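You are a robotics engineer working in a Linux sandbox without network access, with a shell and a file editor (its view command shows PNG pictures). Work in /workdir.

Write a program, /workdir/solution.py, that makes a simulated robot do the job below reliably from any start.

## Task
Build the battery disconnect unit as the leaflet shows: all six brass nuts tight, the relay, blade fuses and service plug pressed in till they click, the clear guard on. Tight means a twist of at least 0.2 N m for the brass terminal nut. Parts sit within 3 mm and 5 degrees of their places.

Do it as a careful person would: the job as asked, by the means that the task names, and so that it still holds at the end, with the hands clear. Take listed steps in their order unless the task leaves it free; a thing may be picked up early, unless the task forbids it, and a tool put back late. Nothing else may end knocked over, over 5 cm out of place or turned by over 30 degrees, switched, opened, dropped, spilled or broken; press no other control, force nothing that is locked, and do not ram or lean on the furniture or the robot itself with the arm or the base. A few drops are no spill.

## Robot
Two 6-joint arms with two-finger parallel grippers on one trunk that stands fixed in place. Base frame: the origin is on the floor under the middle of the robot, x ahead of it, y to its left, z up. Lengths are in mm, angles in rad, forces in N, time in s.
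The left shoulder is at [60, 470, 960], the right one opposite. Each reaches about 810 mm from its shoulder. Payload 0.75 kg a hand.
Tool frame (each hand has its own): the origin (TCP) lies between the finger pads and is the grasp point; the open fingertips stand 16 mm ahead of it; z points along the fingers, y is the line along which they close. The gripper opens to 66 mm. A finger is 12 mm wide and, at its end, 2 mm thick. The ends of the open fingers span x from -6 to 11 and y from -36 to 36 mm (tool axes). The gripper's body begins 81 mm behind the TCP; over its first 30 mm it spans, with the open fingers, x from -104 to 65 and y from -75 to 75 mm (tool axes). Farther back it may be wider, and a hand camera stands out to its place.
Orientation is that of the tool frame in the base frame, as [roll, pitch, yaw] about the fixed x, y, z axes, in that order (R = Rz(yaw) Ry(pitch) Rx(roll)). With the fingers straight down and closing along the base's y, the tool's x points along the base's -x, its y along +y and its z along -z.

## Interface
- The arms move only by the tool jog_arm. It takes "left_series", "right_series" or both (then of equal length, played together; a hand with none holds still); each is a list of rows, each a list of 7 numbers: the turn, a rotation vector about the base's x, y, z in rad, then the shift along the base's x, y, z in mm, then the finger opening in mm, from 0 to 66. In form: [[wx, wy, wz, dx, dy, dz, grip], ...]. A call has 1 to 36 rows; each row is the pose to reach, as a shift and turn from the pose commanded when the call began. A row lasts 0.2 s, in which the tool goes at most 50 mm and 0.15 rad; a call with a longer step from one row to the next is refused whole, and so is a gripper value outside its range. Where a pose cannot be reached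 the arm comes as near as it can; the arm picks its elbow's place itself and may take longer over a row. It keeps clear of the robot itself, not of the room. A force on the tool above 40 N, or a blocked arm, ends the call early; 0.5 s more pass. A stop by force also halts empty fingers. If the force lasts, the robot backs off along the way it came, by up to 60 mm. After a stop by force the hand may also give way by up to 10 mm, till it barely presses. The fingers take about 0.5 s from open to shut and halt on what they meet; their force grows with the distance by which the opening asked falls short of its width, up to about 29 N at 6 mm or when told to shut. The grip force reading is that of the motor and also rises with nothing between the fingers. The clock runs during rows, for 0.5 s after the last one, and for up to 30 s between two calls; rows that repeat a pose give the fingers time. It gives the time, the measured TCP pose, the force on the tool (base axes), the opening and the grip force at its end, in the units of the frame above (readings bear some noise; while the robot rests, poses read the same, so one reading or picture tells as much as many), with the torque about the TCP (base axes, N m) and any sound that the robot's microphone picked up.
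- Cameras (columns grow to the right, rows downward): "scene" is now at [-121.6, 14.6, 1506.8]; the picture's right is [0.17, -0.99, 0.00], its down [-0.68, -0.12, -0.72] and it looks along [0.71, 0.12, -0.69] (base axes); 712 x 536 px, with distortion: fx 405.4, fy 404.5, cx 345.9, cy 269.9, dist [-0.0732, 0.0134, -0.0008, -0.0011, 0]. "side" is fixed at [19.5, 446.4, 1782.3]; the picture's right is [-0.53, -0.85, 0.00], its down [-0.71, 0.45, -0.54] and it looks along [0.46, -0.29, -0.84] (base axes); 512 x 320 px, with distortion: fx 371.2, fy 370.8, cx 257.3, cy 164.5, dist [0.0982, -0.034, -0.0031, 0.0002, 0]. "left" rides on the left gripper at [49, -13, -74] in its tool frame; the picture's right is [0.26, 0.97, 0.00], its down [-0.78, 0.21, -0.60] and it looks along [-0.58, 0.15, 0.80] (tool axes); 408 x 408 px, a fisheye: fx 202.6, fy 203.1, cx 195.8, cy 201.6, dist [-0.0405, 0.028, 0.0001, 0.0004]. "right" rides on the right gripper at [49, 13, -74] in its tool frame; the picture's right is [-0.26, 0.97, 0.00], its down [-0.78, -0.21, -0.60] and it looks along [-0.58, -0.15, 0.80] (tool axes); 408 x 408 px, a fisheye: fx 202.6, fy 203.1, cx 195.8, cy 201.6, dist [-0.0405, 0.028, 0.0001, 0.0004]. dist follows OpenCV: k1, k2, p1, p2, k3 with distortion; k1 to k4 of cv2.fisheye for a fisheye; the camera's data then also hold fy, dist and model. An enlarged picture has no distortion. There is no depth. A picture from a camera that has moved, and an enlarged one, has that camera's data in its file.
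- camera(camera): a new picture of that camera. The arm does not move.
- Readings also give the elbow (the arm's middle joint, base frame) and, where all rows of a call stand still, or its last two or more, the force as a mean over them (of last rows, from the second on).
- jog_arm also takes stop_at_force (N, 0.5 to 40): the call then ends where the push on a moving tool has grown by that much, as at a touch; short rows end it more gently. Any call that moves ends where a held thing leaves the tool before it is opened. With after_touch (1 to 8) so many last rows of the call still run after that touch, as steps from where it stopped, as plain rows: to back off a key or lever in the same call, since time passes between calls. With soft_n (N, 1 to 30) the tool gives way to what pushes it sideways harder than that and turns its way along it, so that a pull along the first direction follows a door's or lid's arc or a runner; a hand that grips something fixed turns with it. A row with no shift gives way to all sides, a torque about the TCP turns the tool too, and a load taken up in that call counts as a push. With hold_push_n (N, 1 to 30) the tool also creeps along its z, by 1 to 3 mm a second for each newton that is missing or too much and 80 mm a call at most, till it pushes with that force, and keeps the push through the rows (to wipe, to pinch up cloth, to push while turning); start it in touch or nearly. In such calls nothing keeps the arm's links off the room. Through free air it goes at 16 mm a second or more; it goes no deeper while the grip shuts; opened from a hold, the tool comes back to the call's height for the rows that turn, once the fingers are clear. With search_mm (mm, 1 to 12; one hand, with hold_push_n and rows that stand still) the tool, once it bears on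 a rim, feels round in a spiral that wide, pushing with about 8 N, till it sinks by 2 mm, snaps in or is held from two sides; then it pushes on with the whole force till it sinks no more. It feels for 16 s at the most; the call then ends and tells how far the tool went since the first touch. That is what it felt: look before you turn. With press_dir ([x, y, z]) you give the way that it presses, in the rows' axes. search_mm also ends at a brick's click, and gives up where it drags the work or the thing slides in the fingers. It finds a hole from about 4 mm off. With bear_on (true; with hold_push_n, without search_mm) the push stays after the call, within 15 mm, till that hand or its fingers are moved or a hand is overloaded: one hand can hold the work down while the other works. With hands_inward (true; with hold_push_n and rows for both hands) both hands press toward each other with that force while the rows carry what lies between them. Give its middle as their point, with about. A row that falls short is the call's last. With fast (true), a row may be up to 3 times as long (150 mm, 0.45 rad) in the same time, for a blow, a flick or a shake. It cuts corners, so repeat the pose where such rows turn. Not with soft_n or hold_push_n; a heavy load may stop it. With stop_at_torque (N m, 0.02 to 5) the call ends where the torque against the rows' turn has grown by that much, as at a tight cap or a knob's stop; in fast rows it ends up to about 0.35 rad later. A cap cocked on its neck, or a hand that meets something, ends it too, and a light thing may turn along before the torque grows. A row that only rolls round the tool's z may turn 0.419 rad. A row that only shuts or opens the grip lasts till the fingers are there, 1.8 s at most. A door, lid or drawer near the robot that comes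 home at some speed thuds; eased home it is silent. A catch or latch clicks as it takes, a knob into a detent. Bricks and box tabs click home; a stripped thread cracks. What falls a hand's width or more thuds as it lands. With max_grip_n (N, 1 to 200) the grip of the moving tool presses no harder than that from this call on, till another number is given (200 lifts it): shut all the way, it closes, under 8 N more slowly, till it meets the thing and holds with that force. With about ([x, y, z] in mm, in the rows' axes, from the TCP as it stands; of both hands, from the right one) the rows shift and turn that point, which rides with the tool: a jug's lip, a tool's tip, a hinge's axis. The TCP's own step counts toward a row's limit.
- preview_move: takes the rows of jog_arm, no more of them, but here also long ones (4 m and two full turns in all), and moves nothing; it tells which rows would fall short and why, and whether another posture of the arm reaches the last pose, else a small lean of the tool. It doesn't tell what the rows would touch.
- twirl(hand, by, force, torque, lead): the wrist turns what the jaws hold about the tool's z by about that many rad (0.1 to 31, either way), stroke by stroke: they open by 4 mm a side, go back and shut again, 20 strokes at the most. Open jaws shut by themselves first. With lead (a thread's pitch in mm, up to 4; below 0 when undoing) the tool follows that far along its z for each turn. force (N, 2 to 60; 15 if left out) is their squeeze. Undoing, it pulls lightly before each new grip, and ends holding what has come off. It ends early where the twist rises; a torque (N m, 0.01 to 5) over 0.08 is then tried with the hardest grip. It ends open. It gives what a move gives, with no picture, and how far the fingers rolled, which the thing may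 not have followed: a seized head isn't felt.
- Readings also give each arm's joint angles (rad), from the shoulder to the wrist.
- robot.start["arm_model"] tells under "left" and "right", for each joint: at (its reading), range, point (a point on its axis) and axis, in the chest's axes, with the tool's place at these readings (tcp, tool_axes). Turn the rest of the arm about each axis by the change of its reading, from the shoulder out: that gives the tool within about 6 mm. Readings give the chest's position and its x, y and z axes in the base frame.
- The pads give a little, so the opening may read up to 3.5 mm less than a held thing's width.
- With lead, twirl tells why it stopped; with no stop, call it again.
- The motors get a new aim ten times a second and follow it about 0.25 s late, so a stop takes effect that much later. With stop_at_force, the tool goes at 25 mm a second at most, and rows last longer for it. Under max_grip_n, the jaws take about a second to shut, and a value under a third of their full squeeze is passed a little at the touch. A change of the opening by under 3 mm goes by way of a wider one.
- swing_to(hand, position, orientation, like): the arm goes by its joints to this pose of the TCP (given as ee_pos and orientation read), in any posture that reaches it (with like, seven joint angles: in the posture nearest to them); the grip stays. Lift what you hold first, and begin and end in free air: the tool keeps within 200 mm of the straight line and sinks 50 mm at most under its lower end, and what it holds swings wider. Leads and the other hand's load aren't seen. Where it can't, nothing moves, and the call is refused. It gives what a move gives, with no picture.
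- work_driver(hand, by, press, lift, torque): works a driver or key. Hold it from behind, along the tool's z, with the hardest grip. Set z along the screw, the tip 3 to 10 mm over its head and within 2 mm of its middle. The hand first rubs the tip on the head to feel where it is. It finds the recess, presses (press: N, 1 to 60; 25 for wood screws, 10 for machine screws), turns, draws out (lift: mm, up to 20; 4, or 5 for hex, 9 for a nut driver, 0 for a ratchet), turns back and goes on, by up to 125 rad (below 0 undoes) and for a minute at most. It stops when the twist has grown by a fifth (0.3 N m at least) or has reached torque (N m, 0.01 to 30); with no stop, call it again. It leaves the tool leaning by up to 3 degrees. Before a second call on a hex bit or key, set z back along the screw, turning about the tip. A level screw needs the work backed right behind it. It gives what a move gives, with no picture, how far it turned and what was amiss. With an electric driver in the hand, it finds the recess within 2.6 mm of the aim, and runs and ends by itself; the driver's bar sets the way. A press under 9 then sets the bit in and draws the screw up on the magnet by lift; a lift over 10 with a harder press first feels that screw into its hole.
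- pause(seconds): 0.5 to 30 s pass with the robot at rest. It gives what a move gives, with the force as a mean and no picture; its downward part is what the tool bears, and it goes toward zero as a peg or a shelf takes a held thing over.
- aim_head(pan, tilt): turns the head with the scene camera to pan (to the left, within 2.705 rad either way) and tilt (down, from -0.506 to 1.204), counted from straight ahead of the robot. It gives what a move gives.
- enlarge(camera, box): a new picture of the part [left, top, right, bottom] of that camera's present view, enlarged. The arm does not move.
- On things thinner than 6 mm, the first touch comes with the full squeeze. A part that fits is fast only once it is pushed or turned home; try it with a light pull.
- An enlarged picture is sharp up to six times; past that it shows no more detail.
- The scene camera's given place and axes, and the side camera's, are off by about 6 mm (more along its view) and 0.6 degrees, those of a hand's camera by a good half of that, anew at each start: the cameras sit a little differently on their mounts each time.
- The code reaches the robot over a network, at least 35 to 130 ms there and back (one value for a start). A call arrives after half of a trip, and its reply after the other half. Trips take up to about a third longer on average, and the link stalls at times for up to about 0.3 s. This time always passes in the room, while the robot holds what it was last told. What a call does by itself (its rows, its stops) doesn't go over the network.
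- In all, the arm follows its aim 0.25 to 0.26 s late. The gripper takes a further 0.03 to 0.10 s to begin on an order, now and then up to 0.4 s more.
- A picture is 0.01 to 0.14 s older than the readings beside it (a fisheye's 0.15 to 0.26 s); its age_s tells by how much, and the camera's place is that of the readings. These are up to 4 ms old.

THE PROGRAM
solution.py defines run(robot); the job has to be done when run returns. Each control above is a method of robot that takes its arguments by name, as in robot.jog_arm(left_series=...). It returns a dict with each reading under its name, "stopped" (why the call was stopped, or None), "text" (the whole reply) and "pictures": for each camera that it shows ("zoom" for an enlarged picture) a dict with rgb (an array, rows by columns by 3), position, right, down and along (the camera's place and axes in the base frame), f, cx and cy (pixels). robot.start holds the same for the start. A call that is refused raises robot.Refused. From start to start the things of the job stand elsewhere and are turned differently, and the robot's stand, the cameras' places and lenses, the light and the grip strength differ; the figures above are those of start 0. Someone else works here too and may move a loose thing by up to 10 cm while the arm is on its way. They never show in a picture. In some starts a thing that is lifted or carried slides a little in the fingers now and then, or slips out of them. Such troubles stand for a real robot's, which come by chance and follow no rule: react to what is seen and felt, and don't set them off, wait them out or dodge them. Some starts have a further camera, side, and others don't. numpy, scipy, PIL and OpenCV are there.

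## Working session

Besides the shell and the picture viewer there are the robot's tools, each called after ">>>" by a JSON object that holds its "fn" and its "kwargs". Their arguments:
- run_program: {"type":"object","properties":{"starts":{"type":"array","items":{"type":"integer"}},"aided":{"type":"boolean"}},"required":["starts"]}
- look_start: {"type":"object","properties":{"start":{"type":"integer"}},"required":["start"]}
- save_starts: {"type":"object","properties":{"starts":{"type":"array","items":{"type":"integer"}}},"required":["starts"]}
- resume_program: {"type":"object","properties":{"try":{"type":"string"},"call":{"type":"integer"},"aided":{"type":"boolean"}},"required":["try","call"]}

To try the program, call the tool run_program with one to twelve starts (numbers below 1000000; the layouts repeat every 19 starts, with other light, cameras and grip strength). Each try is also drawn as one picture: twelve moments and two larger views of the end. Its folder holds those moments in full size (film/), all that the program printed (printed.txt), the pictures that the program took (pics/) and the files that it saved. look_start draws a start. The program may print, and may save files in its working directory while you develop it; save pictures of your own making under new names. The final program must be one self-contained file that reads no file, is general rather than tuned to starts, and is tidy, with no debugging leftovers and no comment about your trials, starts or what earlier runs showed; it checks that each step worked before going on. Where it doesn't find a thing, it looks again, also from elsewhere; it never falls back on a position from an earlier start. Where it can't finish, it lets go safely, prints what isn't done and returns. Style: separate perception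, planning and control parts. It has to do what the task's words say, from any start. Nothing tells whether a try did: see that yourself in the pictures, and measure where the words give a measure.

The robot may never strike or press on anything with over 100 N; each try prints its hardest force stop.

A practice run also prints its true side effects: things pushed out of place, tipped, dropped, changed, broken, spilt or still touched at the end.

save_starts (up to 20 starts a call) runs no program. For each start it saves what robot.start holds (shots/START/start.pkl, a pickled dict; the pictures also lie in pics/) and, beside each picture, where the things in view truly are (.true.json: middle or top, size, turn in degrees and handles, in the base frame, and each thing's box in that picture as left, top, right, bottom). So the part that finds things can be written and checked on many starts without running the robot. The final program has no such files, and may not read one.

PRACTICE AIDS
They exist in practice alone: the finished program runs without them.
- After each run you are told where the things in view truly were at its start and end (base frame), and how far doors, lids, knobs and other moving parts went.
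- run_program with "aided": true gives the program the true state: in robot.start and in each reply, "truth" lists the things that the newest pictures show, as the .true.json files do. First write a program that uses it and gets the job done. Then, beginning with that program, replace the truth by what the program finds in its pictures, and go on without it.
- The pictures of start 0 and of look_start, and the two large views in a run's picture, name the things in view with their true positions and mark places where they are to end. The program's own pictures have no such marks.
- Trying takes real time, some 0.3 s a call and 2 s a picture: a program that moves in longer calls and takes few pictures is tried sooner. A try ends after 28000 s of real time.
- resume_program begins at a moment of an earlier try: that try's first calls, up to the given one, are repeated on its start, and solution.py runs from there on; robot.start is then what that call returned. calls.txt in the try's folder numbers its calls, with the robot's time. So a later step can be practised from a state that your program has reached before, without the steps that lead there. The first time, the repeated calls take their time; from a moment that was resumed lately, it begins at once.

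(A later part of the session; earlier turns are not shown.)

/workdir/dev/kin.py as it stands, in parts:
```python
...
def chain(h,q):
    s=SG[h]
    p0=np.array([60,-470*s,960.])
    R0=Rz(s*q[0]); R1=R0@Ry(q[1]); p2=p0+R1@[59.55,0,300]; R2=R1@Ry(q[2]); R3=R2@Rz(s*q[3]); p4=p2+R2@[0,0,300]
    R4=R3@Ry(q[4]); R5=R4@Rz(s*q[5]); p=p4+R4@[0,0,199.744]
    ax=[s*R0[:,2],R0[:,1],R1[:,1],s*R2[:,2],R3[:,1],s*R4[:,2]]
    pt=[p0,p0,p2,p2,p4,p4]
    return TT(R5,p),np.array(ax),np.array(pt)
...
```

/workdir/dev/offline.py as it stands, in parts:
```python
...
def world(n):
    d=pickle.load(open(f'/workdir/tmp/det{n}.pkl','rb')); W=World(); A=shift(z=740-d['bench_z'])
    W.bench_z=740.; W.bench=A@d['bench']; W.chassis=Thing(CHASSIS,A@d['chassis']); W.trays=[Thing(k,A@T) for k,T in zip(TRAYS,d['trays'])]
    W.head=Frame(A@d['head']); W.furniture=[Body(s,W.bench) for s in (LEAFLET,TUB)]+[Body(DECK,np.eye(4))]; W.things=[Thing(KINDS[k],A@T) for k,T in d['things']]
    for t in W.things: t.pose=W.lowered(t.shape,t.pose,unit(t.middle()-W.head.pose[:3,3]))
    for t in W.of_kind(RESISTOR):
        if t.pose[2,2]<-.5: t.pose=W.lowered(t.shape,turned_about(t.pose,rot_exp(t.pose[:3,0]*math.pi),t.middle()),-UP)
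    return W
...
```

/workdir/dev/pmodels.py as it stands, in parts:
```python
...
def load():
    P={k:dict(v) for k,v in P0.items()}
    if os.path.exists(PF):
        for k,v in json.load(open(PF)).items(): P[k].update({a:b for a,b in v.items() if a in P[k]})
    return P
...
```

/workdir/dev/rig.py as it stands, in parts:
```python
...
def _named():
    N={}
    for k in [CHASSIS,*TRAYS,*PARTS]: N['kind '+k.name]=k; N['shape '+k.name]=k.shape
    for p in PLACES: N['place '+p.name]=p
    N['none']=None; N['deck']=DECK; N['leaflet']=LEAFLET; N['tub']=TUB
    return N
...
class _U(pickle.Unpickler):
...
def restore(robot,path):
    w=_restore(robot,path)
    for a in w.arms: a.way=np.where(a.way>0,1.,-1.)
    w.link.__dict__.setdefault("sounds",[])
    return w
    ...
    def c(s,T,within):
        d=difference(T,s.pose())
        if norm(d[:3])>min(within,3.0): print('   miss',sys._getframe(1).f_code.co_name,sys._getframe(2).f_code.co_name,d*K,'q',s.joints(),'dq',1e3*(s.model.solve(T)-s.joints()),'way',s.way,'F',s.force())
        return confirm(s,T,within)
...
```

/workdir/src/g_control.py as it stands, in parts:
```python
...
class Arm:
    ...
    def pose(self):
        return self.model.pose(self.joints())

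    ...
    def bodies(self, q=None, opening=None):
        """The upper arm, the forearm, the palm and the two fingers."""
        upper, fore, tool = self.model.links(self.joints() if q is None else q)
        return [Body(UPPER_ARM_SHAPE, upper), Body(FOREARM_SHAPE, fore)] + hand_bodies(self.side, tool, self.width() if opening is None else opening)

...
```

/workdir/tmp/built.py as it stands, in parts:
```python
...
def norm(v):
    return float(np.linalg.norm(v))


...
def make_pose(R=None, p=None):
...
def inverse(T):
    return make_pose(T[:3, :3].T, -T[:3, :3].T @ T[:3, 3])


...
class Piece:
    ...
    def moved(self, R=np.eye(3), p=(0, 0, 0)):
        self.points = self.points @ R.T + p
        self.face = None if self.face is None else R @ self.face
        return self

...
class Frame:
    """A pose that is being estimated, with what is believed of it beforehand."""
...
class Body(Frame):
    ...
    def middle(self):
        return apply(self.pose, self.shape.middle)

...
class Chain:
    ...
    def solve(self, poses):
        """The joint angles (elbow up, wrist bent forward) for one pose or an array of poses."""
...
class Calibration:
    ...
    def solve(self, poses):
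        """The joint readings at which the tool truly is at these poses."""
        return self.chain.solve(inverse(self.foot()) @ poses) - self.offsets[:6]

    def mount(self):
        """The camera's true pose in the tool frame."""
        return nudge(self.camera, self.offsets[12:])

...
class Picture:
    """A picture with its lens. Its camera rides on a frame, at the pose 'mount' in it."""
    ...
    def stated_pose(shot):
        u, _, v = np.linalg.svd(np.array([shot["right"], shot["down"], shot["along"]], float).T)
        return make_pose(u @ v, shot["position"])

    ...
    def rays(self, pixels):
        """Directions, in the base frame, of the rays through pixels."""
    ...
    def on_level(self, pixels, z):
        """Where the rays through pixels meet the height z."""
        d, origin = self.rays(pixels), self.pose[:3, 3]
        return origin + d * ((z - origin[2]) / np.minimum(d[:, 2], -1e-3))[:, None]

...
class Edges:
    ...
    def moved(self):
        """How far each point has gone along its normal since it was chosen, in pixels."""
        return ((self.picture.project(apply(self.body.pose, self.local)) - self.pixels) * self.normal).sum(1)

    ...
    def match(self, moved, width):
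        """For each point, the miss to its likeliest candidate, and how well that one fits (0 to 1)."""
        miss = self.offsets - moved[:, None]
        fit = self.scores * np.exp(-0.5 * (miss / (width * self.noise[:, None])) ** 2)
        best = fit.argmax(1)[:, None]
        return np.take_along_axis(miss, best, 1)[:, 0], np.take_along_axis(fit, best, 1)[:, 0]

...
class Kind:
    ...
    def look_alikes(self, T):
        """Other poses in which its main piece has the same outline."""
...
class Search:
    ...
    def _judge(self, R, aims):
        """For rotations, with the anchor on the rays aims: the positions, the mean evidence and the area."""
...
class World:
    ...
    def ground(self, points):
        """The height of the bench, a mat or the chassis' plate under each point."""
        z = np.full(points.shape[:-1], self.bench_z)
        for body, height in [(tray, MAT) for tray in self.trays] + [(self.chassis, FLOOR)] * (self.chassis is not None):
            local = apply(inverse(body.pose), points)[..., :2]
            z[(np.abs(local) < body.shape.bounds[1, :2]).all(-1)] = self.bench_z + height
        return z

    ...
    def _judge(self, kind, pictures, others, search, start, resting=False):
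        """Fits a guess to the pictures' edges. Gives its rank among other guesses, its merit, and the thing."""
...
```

View /workdir/tmp/a.png

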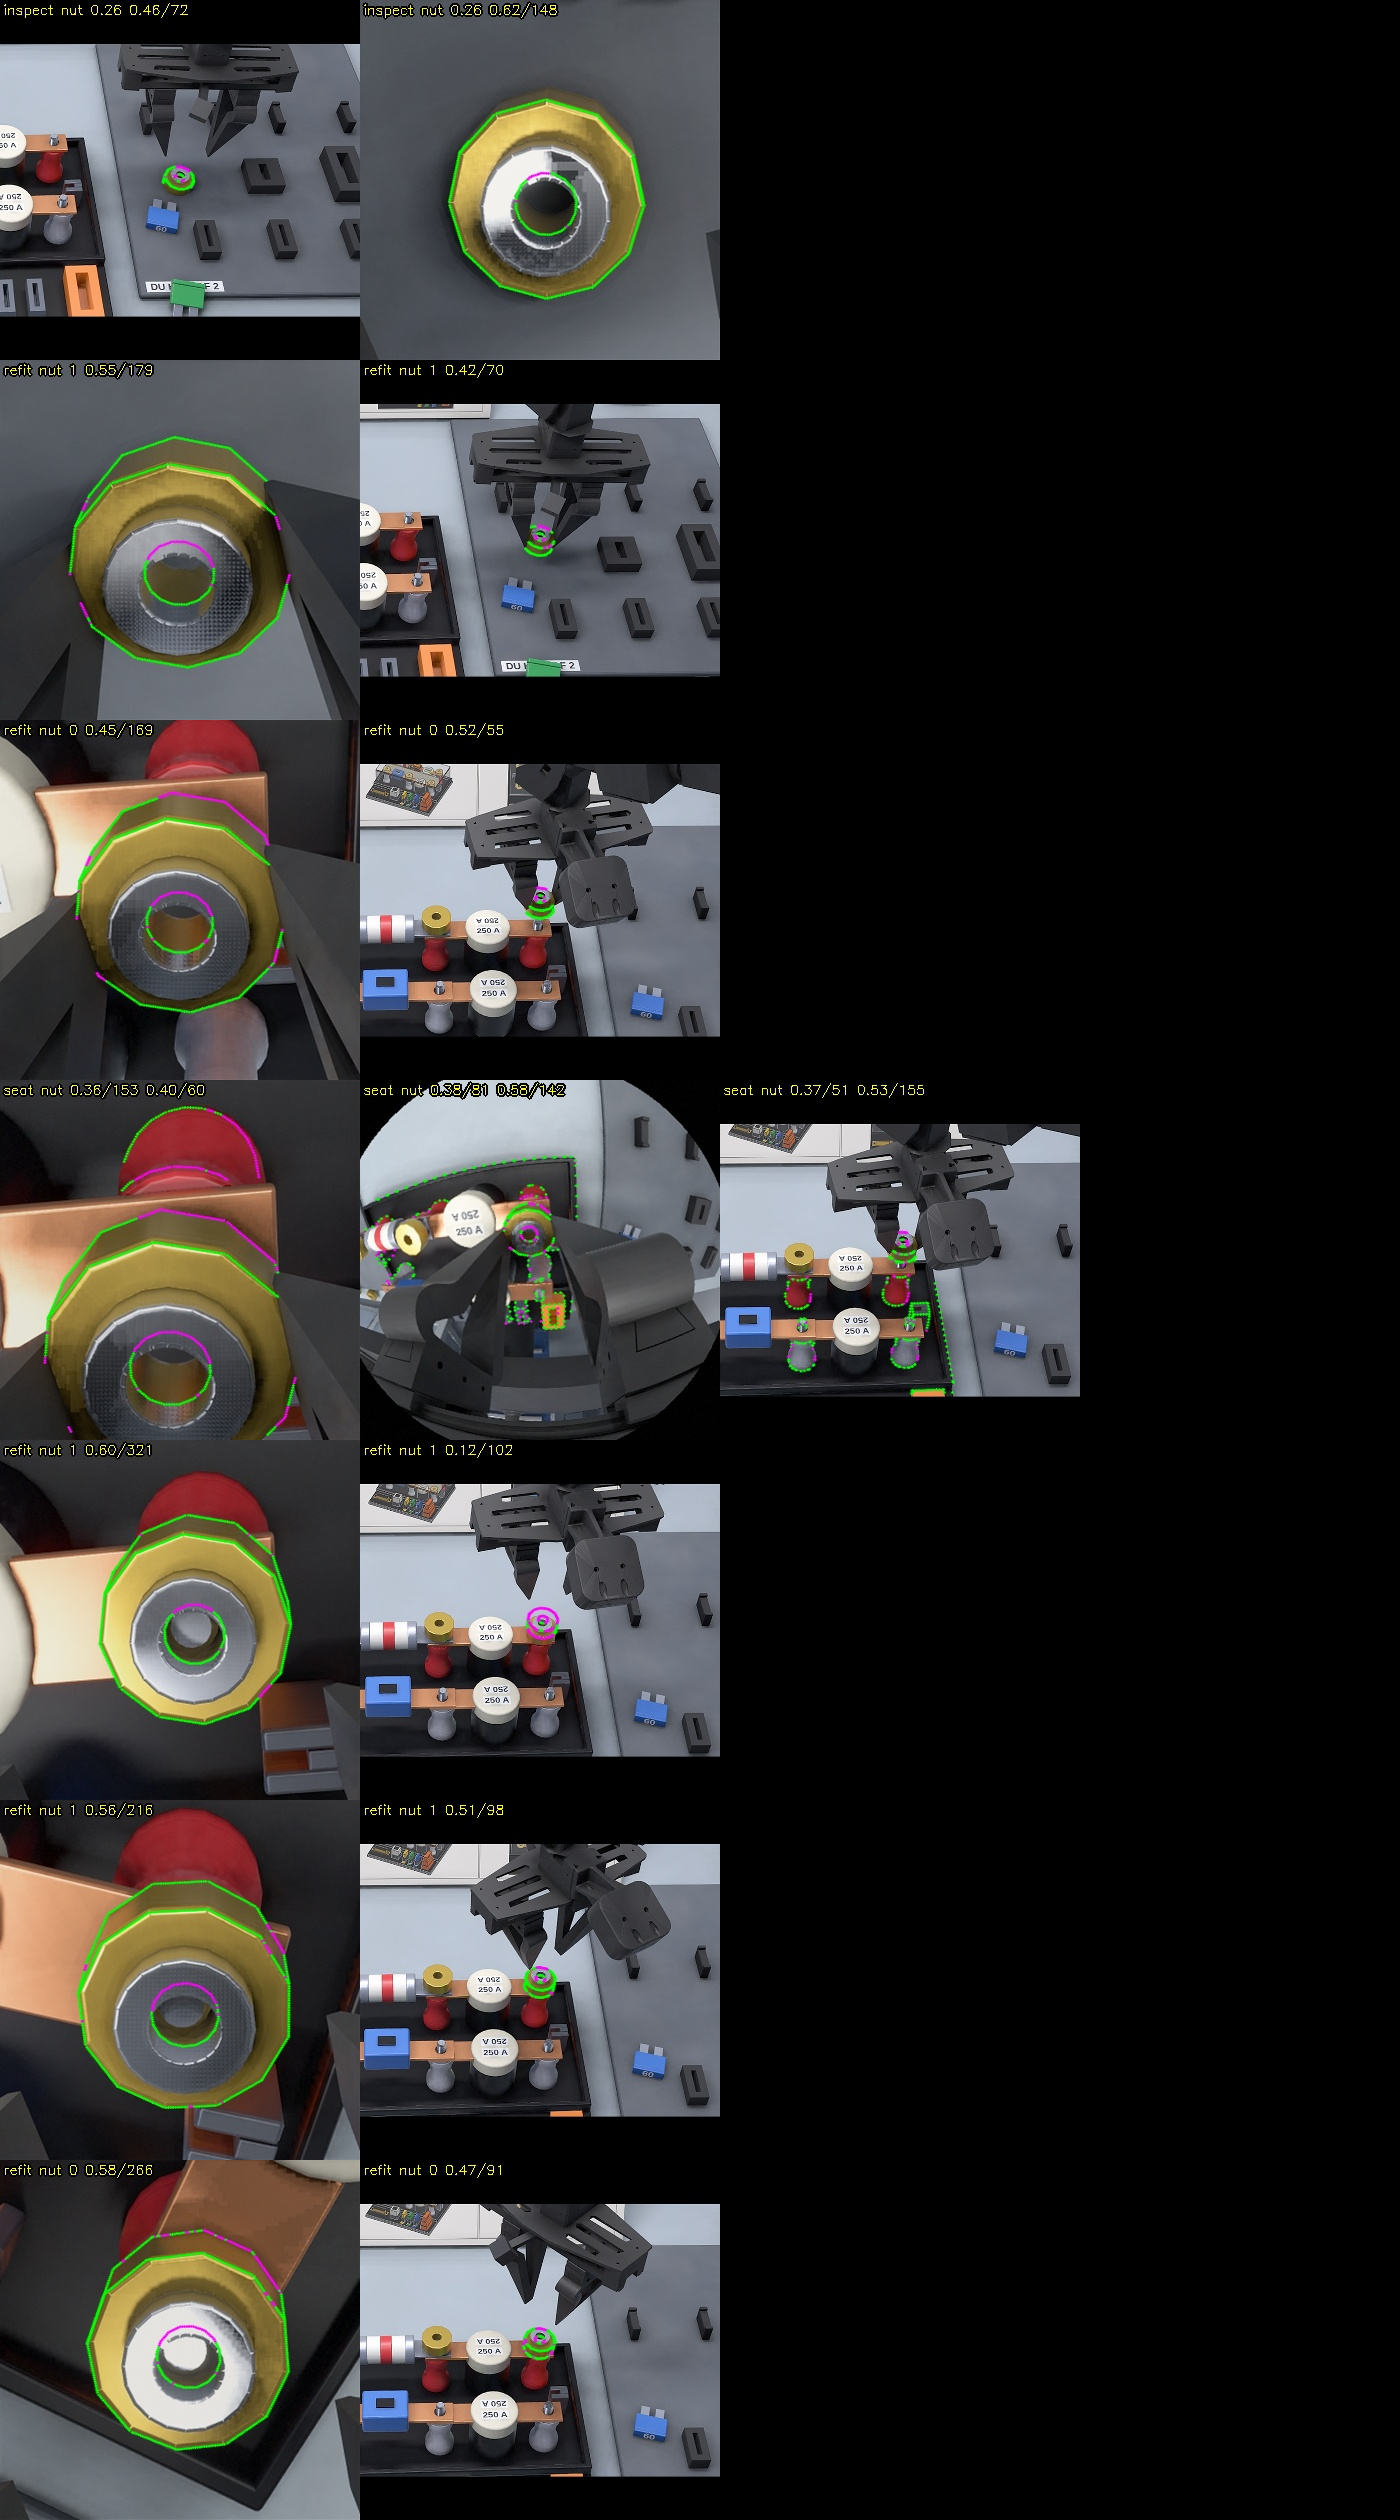

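```bash
cd /workdir && ls runs/033_start3/pics | sed -n '150,170p'; cat runs/033_start3/pics/$(ls runs/033_start3/pics | grep zoom.json | sed -n 120p); sed -n 638,646p runs/033_start3/calls.txt | cut -c1-200; cat src/e_search.py; du -sh runs; df -h . | tail -1
```

```text
109_zoom.png
110_zoom.json
110_zoom.png
111_zoom.json
111_zoom.png
112_zoom.json
112_zoom.png
1132_zoom.json
1132_zoom.png
1133_zoom.json
1133_zoom.png
1137_zoom.json
1137_zoom.png
1138_scene.json
1138_scene.png
1139_zoom.json
1139_zoom.png
113_zoom.json
113_zoom.png
1140_zoom.json
1140_zoom.png
{"position": [-124.9, 0.1, 1499.7], "right": [0.0011, -1.0, 0.0], "down": [-0.7501, -0.0008, -0.6613], "along": [0.6613, 0.0007, -0.7501], "f": 1788.7, "cx": -710.6, "cy": 9.4, "age_s": 0.033}638 1032.7 s enlarge
639 1032.9 s enlarge
640 1037.8 s jog_arm
641 1037.9 s enlarge
642 1038.2 s enlarge
643 1040.6 s jog_arm
644 1041.5 s jog_arm
645 1043.2 s jog_arm
646 1043.3 s enlarge
from c_fitting import *  # build: drop
from d_models import *  # build: drop
from scipy import ndimage  # build: import

# ----------------------------------------------------------------------------
# Perception: seeking things by their colours
# ----------------------------------------------------------------------------

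# Colours as they compare with the bench's: lightness (log), hue (degrees from orange toward green) and saturation.
TINTS = {
    "bench": ((-0.7, 0.15), None, (0, 0.04)), "mat": ((-1.1, -0.3), None, (0, 0.06)),
    "black": ((-3.0, -1.0), None, (0, 0.2)), "slate": ((-1.6, -0.4), None, (0, 0.25)),
    "steel": ((-1.0, 0.5), (170, 270), (0.03, 0.16)), "white": ((-0.7, 0.6), (-15, 15), (0.08, 0.2)),
    "cream": ((-0.7, 0.6), (0, 16), (0.16, 0.3)), "brass": ((-1.5, 0.5), (12, 18), (0.55, 2.0)),
    "yellow": ((-1.6, 0.4), (19, 26), (0.7, 2.4)), "copper": ((-1.3, 0.1), (-6, 0), (0.65, 1.15)),
    "orange": ((-1.3, 0.2), (-2, 10), (1.1, 2.6)), "red": ((-1.8, -0.1), (-34, -22), (0.6, 2.0)),
    "green": ((-1.4, 0.2), (95, 120), (0.4, 1.2)), "blue": ((-1.5, 0.2), (175, 195), (0.5, 1.5)),
}


def outside(values, bounds):
    return np.maximum(0, np.maximum(bounds[0] - values, values - bounds[1]))


class Colouring:
    """How much each place of a picture looks like each material, on a grid with about a millimetre between its cells."""

    def __init__(self, picture, bench_z):
        self.picture = picture
        ray = picture.rays(picture.size / 2)[0]
        distance = (picture.pose[2, 3] - bench_z) / max(-ray[2], 0.35) * max(ray @ picture.pose[:3, 2], 0.5)
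        self.stride = max(1, round(picture.focal[0] / distance))
        self.cell = self.stride * distance / picture.focal[0]
        self.pixels = np.stack(np.meshgrid(*(np.arange(0, n, self.stride, np.float32) for n in picture.size)), -1)
        colours = picture.sample(self.pixels, max(2, self.stride))
        self.valid = (colours.sum(-1) > 0) & picture.contains(self.pixels, 1)
        self.logs, self.glare = np.log(colours + 12), colours[..., :2].min(-1) > 228
        self.rays = np.vstack([picture.rays(row).astype(np.float32) for row in self.pixels])
        self.claimed = np.zeros(self.valid.shape, bool)
        self.light = self.hue = self.saturation = None
        self._likeness = {}

    def level(self, z, every=1):
        """Where the cells lie if they are at the height z."""
        rays, eye = self.rays.reshape(*self.valid.shape, 3)[::every, ::every], self.picture.pose[:3, 3].astype(np.float32)
        return eye + rays * np.float32(z - eye[2]) / np.minimum(rays[..., 2:], -1e-3)

    def balance(self, bench):
        """Takes the colours relative to the bench's, given as logs."""
        r, g, b = np.moveaxis(self.logs - bench.astype(np.float32), -1, 0)
        self.light = (r + g + b) / 3
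        self.hue, self.saturation = np.degrees(np.arctan2(g - (r + b) / 2, r - b)), np.hypot(r - b, g - (r + b) / 2)
        self._likeness = {}

    def like(self, name):
        if name not in self._likeness:
            light, hue, saturation = TINTS[name]
            miss = (outside(self.light, light) / 0.15) ** 2 + (outside(self.saturation, saturation) / (0.02 + 0.1 * self.saturation)) ** 2
            if hue:
                turn = outside(np.abs((self.hue - np.mean(hue) + 180) % 360 - 180), (0, np.ptp(hue) / 2))
                miss += (np.radians(turn) * self.saturation / (0.025 + 0.025 * self.saturation)) ** 2
            if name in ("brass", "white", "steel"):
                miss = np.where(self.glare & ((self.saturation > 0.1) | (name != "brass")), np.minimum(miss, 1.0), miss)
            self._likeness[name] = (np.exp(-0.5 * miss) * self.valid).astype(np.float32)
        return self._likeness[name]

    def evidence(self, material, window):
        """From -1 to 1: how much the cells speak for this material rather than for the bench or a mat."""
        name = list(COLOURS)[material]
        plain = np.maximum(self.like("bench")[window], self.like("mat")[window])
        if name not in TINTS:
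            return np.zeros_like(plain)
        like = self.like(name)[window]
        weight = 0.5 if name in ("black", "steel", "slate") else 1.0
        telling = 0.15 if name in ("white", "steel") else 1.0       # these mirror the bench where the lamp doesn't reach
        value = weight * (like - telling * plain * (1 - 0.5 * like) - 0.35 * (1 - like) * (1 - plain))
        return np.where(self.claimed[window] | ~self.valid[window], np.float32(-0.1), value)

    def claim(self, body):
        """Sets aside the cells that a known thing accounts for."""
        far, piece = body.cast(self.picture.pose[:3, 3], self.rays)
        material = np.where(np.isfinite(far), body.shape.material.astype(np.int8)[piece], -1).reshape(self.claimed.shape)
        for m in np.unique(material[material >= 0]):
            name = list(COLOURS)[m]
            if name in TINTS and name != "mat":
                near = cv2.dilate((material == m).astype(np.uint8), np.ones((5, 5))) > 0
                dull = (self.saturation < 0.3) & (self.light < TINTS[name][0][1] + 0.5)
                self.claimed |= near & ((self.like(name) > 0.1) | dull & (material == m))

    def seeds(self, kind, region, most):
        """The pixels round which the kind's marks show best."""
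        score = region.astype(np.float32)
        for name, radius in kind.marks:
            blur, mask = radius / self.cell, self.like(name) * ~self.claimed
            coarse = cv2.resize(mask, None, fx=1 / 3, fy=1 / 3, interpolation=cv2.INTER_AREA)
            share = cv2.resize(cv2.GaussianBlur(coarse, (0, 0), blur / 3), mask.shape[::-1])
            score *= share * (share > 0.12) if name == kind.marks[0][0] else np.minimum(1, share * radius / 1.5)
        peaks = np.argwhere((score == ndimage.maximum_filter(score, int(2 * kind.marks[0][1] / self.cell) | 1)) & (score > 0.04))
        return [self.pixels[v, u].astype(float) for v, u in peaks[np.argsort(-score[tuple(peaks.T)])][:most]]


class Looks:
    """How a kind looks from all round: for each direction, points on what shows of it, their materials and the area it covers."""

    POINTS = 150
    _known = {}

    def __init__(self, kind):
        self.shape, n = kind.plain, 140
        height, turn = 1 - (2 * np.arange(n) + 1) / n, np.arange(n) * 2.39996
        self.directions = np.c_[np.sqrt(1 - height ** 2) * np.cos(turn), np.sqrt(1 - height ** 2) * np.sin(turn), height]
        self.points, self.materials = np.zeros((n, self.POINTS, 3), np.float32), np.zeros((n, self.POINTS), int)
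        self.areas, self.anchors = np.zeros(n), np.zeros((n, 3))
        self.anchor_material = MATERIAL[kind.marks[0][0]]

    @classmethod
    def of(cls, kind):
        if kind not in cls._known:
            cls._known[kind] = cls(kind)
        return cls._known[kind]

    def nearest(self, directions):
        index = (directions @ self.directions.T).argmax(1)
        for k in np.unique(index[self.areas[index] == 0]):
            self._draw(k)
        return index

    def _draw(self, k):
        shape, direction = self.shape, self.directions[k]
        across = rotation_between(UP, direction)[:, :2] @ rot_z(0.4)[:2, :2]
        grid, cell = np.linspace(-shape.radius, shape.radius, int(np.clip(shape.radius, 36, 130)), retstep=True)
        eye = shape.middle + 1200 * direction
        rays = unit(shape.middle + np.stack(np.meshgrid(grid, grid), -1).reshape(-1, 2) @ across.T - eye)
        far, piece = shape.cast(eye, rays)
        hit = np.flatnonzero(np.isfinite(far))
        points, materials = eye + rays[hit] * far[hit, None], shape.material[piece[hit]]
        anchor = materials == self.anchor_material
        some = np.linspace(0, len(hit) - 1, self.POINTS).astype(int)
        self.points[k], self.materials[k], self.areas[k] = points[some], materials[some], len(hit) * cell ** 2
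        self.anchors[k] = points[anchor].mean(0) if anchor.any() else shape.middle


class Search:
    """The poses of one kind that best account for the colours round a seed."""

    def __init__(self, colouring, kind, seed, floor_z):
        self.colouring, self.kind, self.looks, self.floor_z = colouring, kind, Looks.of(kind), floor_z
        self.eye, self.ray = colouring.picture.pose[:3, 3], colouring.picture.rays(seed)[0]
        self.random = np.random.default_rng(0)
        reach = int((2 if kind is CHASSIS else 1.3) * kind.shape.radius / colouring.cell) + 15
        self.corner = np.maximum(0, (seed / colouring.stride).astype(int) - reach)
        window = tuple(slice(c, c + 2 * reach + 1) for c in self.corner[::-1])
        materials = np.unique(kind.plain.material)
        self.layer = np.searchsorted(materials, np.arange(len(COLOURS)))
        self.evidence = [colouring.evidence(m, window) for m in materials]
        self._blur(0.6)

    def _blur(self, mm):
        maps = [cv2.GaussianBlur(e, (0, 0), max(0.5, mm / self.colouring.cell)) for e in self.evidence]
        self.maps = np.pad(maps, ((0, 0), (1, 1), (1, 1)), constant_values=-0.2)

    def _judge(self, R, aims):
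        """For rotations, with the anchor on the rays aims: the positions, the mean evidence and the area."""
        index = self.looks.nearest(-np.einsum("nij,ni->nj", R, aims))
        anchors = np.einsum("nij,nj->ni", R, self.looks.anchors[index])
        height = self.floor_z - (R[:, 2] @ self.kind.shape.hull.T).min(1) + anchors[:, 2]
        positions = self.eye + aims * ((height - self.eye[2]) / np.minimum(aims[:, 2], -0.1))[:, None] - anchors
        pixels = self.colouring.picture.project(self.looks.points[index] @ R.transpose(0, 2, 1) + positions[:, None])
        cells = np.clip(np.rint(pixels / self.colouring.stride - self.corner + 1).astype(int), 0, np.array(self.maps.shape[:0:-1]) - 1)
        return positions, self.maps[self.layer[self.looks.materials[index]], cells[..., 1], cells[..., 0]].mean(1), self.looks.areas[index]

    def _distinct(self, R, worth, count, angle):
        chosen, open_ = [], np.argsort(-worth)
        while len(open_) and len(chosen) < count:
            chosen.append(open_[0])
            alike = np.einsum("nij,sij->ns", R[open_], R[open_[0]] @ self.kind.turns).max(1)
            open_ = open_[alike < 1 + 2 * math.cos(angle)]
        return np.array(chosen)

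    def _worth(self, R, aims):
        positions, mean, area = self._judge(R, aims)
        steady = np.exp(-(1 - np.abs(R[:, 2]).max(1)) / 0.01)
        return positions, mean, area * (mean + 0.02 * steady)

    def run(self, count, sides, tumbled=False):
        """A few distinct poses, each with its mean evidence, the best first: level ones, on one of these sides, or any if tumbled."""
        yaws = np.array([rot_z(a) for a in np.arange(0, 360, 4 if len(sides) == 1 else 12) * DEG])
        R = np.vstack([yaws @ side for side in sides] + [Rotation.random(400, random_state=0).as_matrix()] * tumbled)
        aims = np.tile(self.ray, (len(R), 1))
        distance = (self.floor_z - self.eye[2]) / min(self.ray[2], -0.1)
        free = np.ones(3) if tumbled else np.array([0, 0, 0.3 if len(sides) == 1 else 0.6])
        rounds = ((16, 0.2, 0.18 * self.kind.shape.radius, 3.0), (12, 0.15, 3.0, 2.0), (10, 0.1, 1.5, 1.2), (8, 0.06, 1.0, 0.8), (6, 0.04, 0.6, 0.6))
        self._blur(3.0)
        positions, mean, worth = self._worth(R, aims)
        for kept, turn, slide, blur in rounds:
            best = np.repeat(self._distinct(R, worth, kept, 0.4), 28)
            size = self.random.random((len(best), 1)) * 1.3 * (np.arange(len(best)) % 28 > 0)[:, None]
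            R = Rotation.from_rotvec(turn * free * size * self.random.standard_normal((len(best), 3))).as_matrix() @ R[best]
            aims = unit(aims[best] + slide / distance * size * self.random.standard_normal((len(best), 3)))
            self._blur(blur)
            positions, mean, worth = self._worth(R, aims)
            if kept == 12 and mean.max() < 0.15:
                self._blur(0.6)
                return []
        best = self._distinct(R, worth, count, 0.4)
        return [(make_pose(R[k], positions[k]), mean[k]) for k in best if worth[k] > 0.6 * worth[best[0]] > 0]

    def mean_evidence(self, T):
        index = self.looks.nearest(unit(apply(inverse(T), self.eye))[None])[0]
        cells = self.colouring.picture.project(apply(T, self.looks.points[index])) / self.colouring.stride - self.corner + 1
        cells = np.clip(np.rint(cells).astype(int), 0, np.array(self.maps.shape[:0:-1]) - 1)
        return float(self.maps[self.layer[self.looks.materials[index]], cells[:, 1], cells[:, 0]].mean()), self.looks.areas[index]
5.4G	runs
/dev/vda        252G  7.5G   74G  10% /
```

```bash
cd /workdir && cat > dev/inspset.py <<'EOF'
"""the hand pictures that were taken for inspect, with calibrated poses"""
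from rig import *
import json,re
def load_shot(d,call):
    f=glob.glob(f'{d}/pics/{call:03d}_*.json')
    if not f: return None
    s=json.load(open(f[0])); s['rgb']=cv2.imread(f[0][:-4]+'png')[...,::-1].copy(); return s
def cases(pattern,kind='nut'):
    for d in sorted(glob.glob(pattern)):
        L=open(d+'/printed.txt').read().split('\n'); cks=sorted(glob.glob(d+'/ck_*.pkl'))
        for i,l in enumerate(L):
            m=re.match(r'\[(\d+) .*\] take '+kind+' ',l); bad=False
            if l.startswith(f'Trouble: the {kind} is not where it was.'): m=re.match(r'\[(\d+) ',L[i+1]); bad=True
            if not m: continue
            call=int(m.group(1)); ck=[c for c in cks if int(c.split('ck_')[1][:4])<call][-1]
            w=restore(None,os.path.abspath(ck)); s=load_shot(d,call); T=Picture.stated_pose(s)
            best=[]
            for a in w.arms:
                q=a.chain.solve(T@inverse(a.model.camera)); best.append((norm(a.chain.pose(q)[:3,3]-(T@inverse(a.model.camera))[:3,3])+abs(q[3])*.01,a,q))
            side=re.search(r' (left|right) off',l); a,q=[b[1:] for b in best if b[1].side==side.group(1)][0] if side else min(best,key=lambda b:b[0])[1:]
            eye=a.model.pose(q)@a.model.mount(); pic=Picture(s,Frame(eye))
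            ray=pic.rays(pic.size/2)[0]
            ts=[t for t in w.world.things if t.kind.name==kind and not t.place]
            t=min(ts,key=lambda t:norm(np.cross(t.middle()-eye[:3,3],ray))); miss=norm(np.cross(t.middle()-eye[:3,3],ray))
            yield d,call,bad,w,a,q,pic,t,miss
EOF
cat > tmp/n1.py <<'EOF'
from inspset import *
out=[]
for d,call,bad,w,a,q,pic,t,miss in cases('runs/033_start*'):
    W=w.world; T=t.pose
    if miss>9:
        p=pic.on_level(pic.size/2,W.bench_z+16)[0]; T=make_pose(np.eye(3),[p[0],p[1],W.ground(p[None])[0]])
    others=[b for b in W.bodies([t])]+W.furniture+a.bodies(q,40)
    out.append((d,call,bad,miss,dict(pic.__dict__,_blurred={}),T,[(b.pose,[k for k,v in sys.modules['rig']._named().items() if v is b.shape]) for b in others]))
    row=[]
    for G in [T]+NUT.look_alikes(T):
        rank,merit,th=W._judge(NUT,[pic],others,None,G); fit=th.debug[2]; e=fit.edges[0]; f=e.match(e.moved(),2.0)[1]
        row.append('up %5.2f q %.2f hard %.2f n %3d r %.3f'%(th.pose[2,2],th.debug[0],((f>.1)@e.worth)/e.worth.sum(),(f>.1)@e.worth,rank))
    print(d[-6:],call,'BAD' if bad else '   ','%5.1f'%miss,' | '.join(row))
EOF
./py tmp/n1.py
```

```text
Traceback (most recent call last):
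  File "/workdir/tmp/n1.py", line 3, in <module>
    for d,call,bad,w,a,q,pic,t,miss in cases('runs/033_start*'):
                                       ~~~~~^^^^^^^^^^^^^^^^^^^
  File "/workdir/dev/inspset.py", line 16, in cases
    w=restore(None,os.path.abspath(ck)); s=load_shot(d,call); T=Picture.stated_pose(s)
                                                                ~~~~~~~~~~~~~~~~~~~^^^
  File "/workdir/src/c_fitting.py", line 28, in stated_pose
    u, _, v = np.linalg.svd(np.array([shot["right"], shot["down"], shot["along"]], float).T)
                                      ~~~~^^^^^^^^^
TypeError: 'NoneType' object is not subscriptable
```

```bash
cd /workdir && ls runs/033_start0/pics | sort -n | awk -F_ '{print $1}' | uniq | tr '\n' ' ' | cut -c1-1500; echo; grep -n "take nut" runs/033_start0/printed.txt; grep -n "enlarge\|camera" runs/033_start0/calls.txt | awk '{print $1}' | cut -d: -f2 | tr '\n' ' ' | cut -c1-1500
```

```text
000 007 008 009 010 011 012 013 014 015 016 017 018 019 020 021 022 023 024 025 028 029 032 033 036 037 039 040 043 044 046 047 050 051 054 055 057 058 062 063 066 067 069 071 074 075 077 078 081 082 084 085 088 089 091 092 096 097 102 103 104 105 106 107 108 109 110 111 112 113 114 115 116 117 118 119 120 121 124 125 131 132 135 136 140 141 145 146 152 154 155 160 161 163 165 169 170 173 174 178 179 182 183 197 198 221 225 228 229 237 238 240 241 246 247 250 251 255 256 259 260 264 265 268 269 277 278 281 282 286 287 291 292 294 295 300 301 303 304 309 310 313 314 323 324 325 326 327 328 329 330 331 332 333 334 335 336 337 338 339 340 341 342 344 345 353 354 355 356 357 358 359 360 361 362 363 364 365 366 367 368 369 370 371 372 374 375 382 386 387 391 392 395 396 403 404 407 408 412 413 416 423 424 427 428 432 433 436 437 442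 443 447 448 452 453 456 465 466 467 468 469 470 471 472 473 474 475 476 477 478 479 480 481 482 483 484 486 487 494 496 497 501 502 505 506 507 508 509 510 511 512 513 514 515 516 517 518 519 520 521 522 523 545 546 548 549 556 557 561 562 564 565 566 567 575 576 577 579 580 587 588 592 593 595 596 597 598 605 606 608 609 610 611 619 620 621 623 624 632 633 636 637 639 640 641 642 651 652 654 655 656 657 663 664 665 669 670 678 679 680 681 682 683 684 685 686 687 688 689 690 691 692 693 694 695 696 697 698 700 701 706 707 709 710 712 713 714 715 721 722 723 725 726 728 729 736 737 741 743 744 750 751 753 754 814 815 816 817 818 819 820 821 822 823 824 

13:[109 151s c35 f4] take nut left off 0.2 0.8 tilt 8 up 0.0
247:[680 985s c96 f101] take nut left off 0.5 9.8 tilt 14 up 0.0
250:[683 987s c97 f102] take nut left off 0.2 1.6 tilt 10 up 0.0
286:[884 1316s c102 f113] take nut left off 2.3 2.0 tilt 29 up 0.0
316:[1393 2014s c108 f124] take nut left off 0.2 2.3 tilt 46 up 0.0
342:[1575 2334s c113 f135] take nut left off 0.9 1.2 tilt 7 up 0.0
375:[1689 2506s c119 f146] take nut left off 8.3 0.5 tilt 15 up 0.0
377:[1692 2508s c119 f147] take nut left off 0.1 0.5 tilt 15 up 0.0
395:[1799 2763s c122 f155] take nut left off 0.4 0.8 tilt 38 up 0.0
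6 7 8 9 10 11 12 13 14 15 16 17 18 19 20 21 22 23 24 26 27 29 30 32 33 35 36 38 39 41 42 44 45 47 48 50 51 54 55 57 58 60 61 63 64 66 67 69 70 72 73 75 76 78 79 82 83 87 88 89 90 91 92 93 94 95 96 97 98 99 100 101 102 103 104 105 106 108 109 115 116 118 119 123 124 127 128 133 135 136 140 141 143 144 148 149 151 152 156 157 159 160 173 174 192 196 199 200 207 208 210 211 215 216 219 220 224 225 227 228 232 233 236 237 244 245 248 249 253 254 257 258 260 261 266 267 269 270 274 275 278 279 287 288 289 290 291 292 293 294 295 296 297 298 299 300 301 302 303 304 305 306 308 309 317 318 319 320 321 322 323 324 325 326 327 328 329 330 331 332 333 334 335 336 338 339 346 349 350 354 355 358 359 366 367 369 370 374 375 378 385 386 388 389 393 394 397 398 403 404 407 408 412 413 416 425 426 427 428 429 430 431 432 433 434 435 436 437 438 439 440 441 442 443 444 446 447 454 456 457 461 462 464 465 466 467 468 469 470 471 472 473 474 475 476 477 478 479 480 481 482 503 504 506 507 514 515 518 519 521 522 523 524 532 533 534 536 537 544 545 548 549 551 552 553 554 561 562 564 565 566 567 575 576 577 579 580 587 588 591 592 594 595 596 597 606 607 609 610 611 612 618 619 620 623 624 632 633 634 635 636 637 638 639 640 641 642 643 644 645 646 647 648 649 650 651 652 654 655 660 661 663 664 666 667 668 669 675 676 677 679 680 682 683 690 691 694 696 697 703 704 706 707 765 766 767 768 769 770 771 772 773 774 775 776 777 778 779 780 781 782 783 784 786 787 879 880 881 883 884 889 890 892 89
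```

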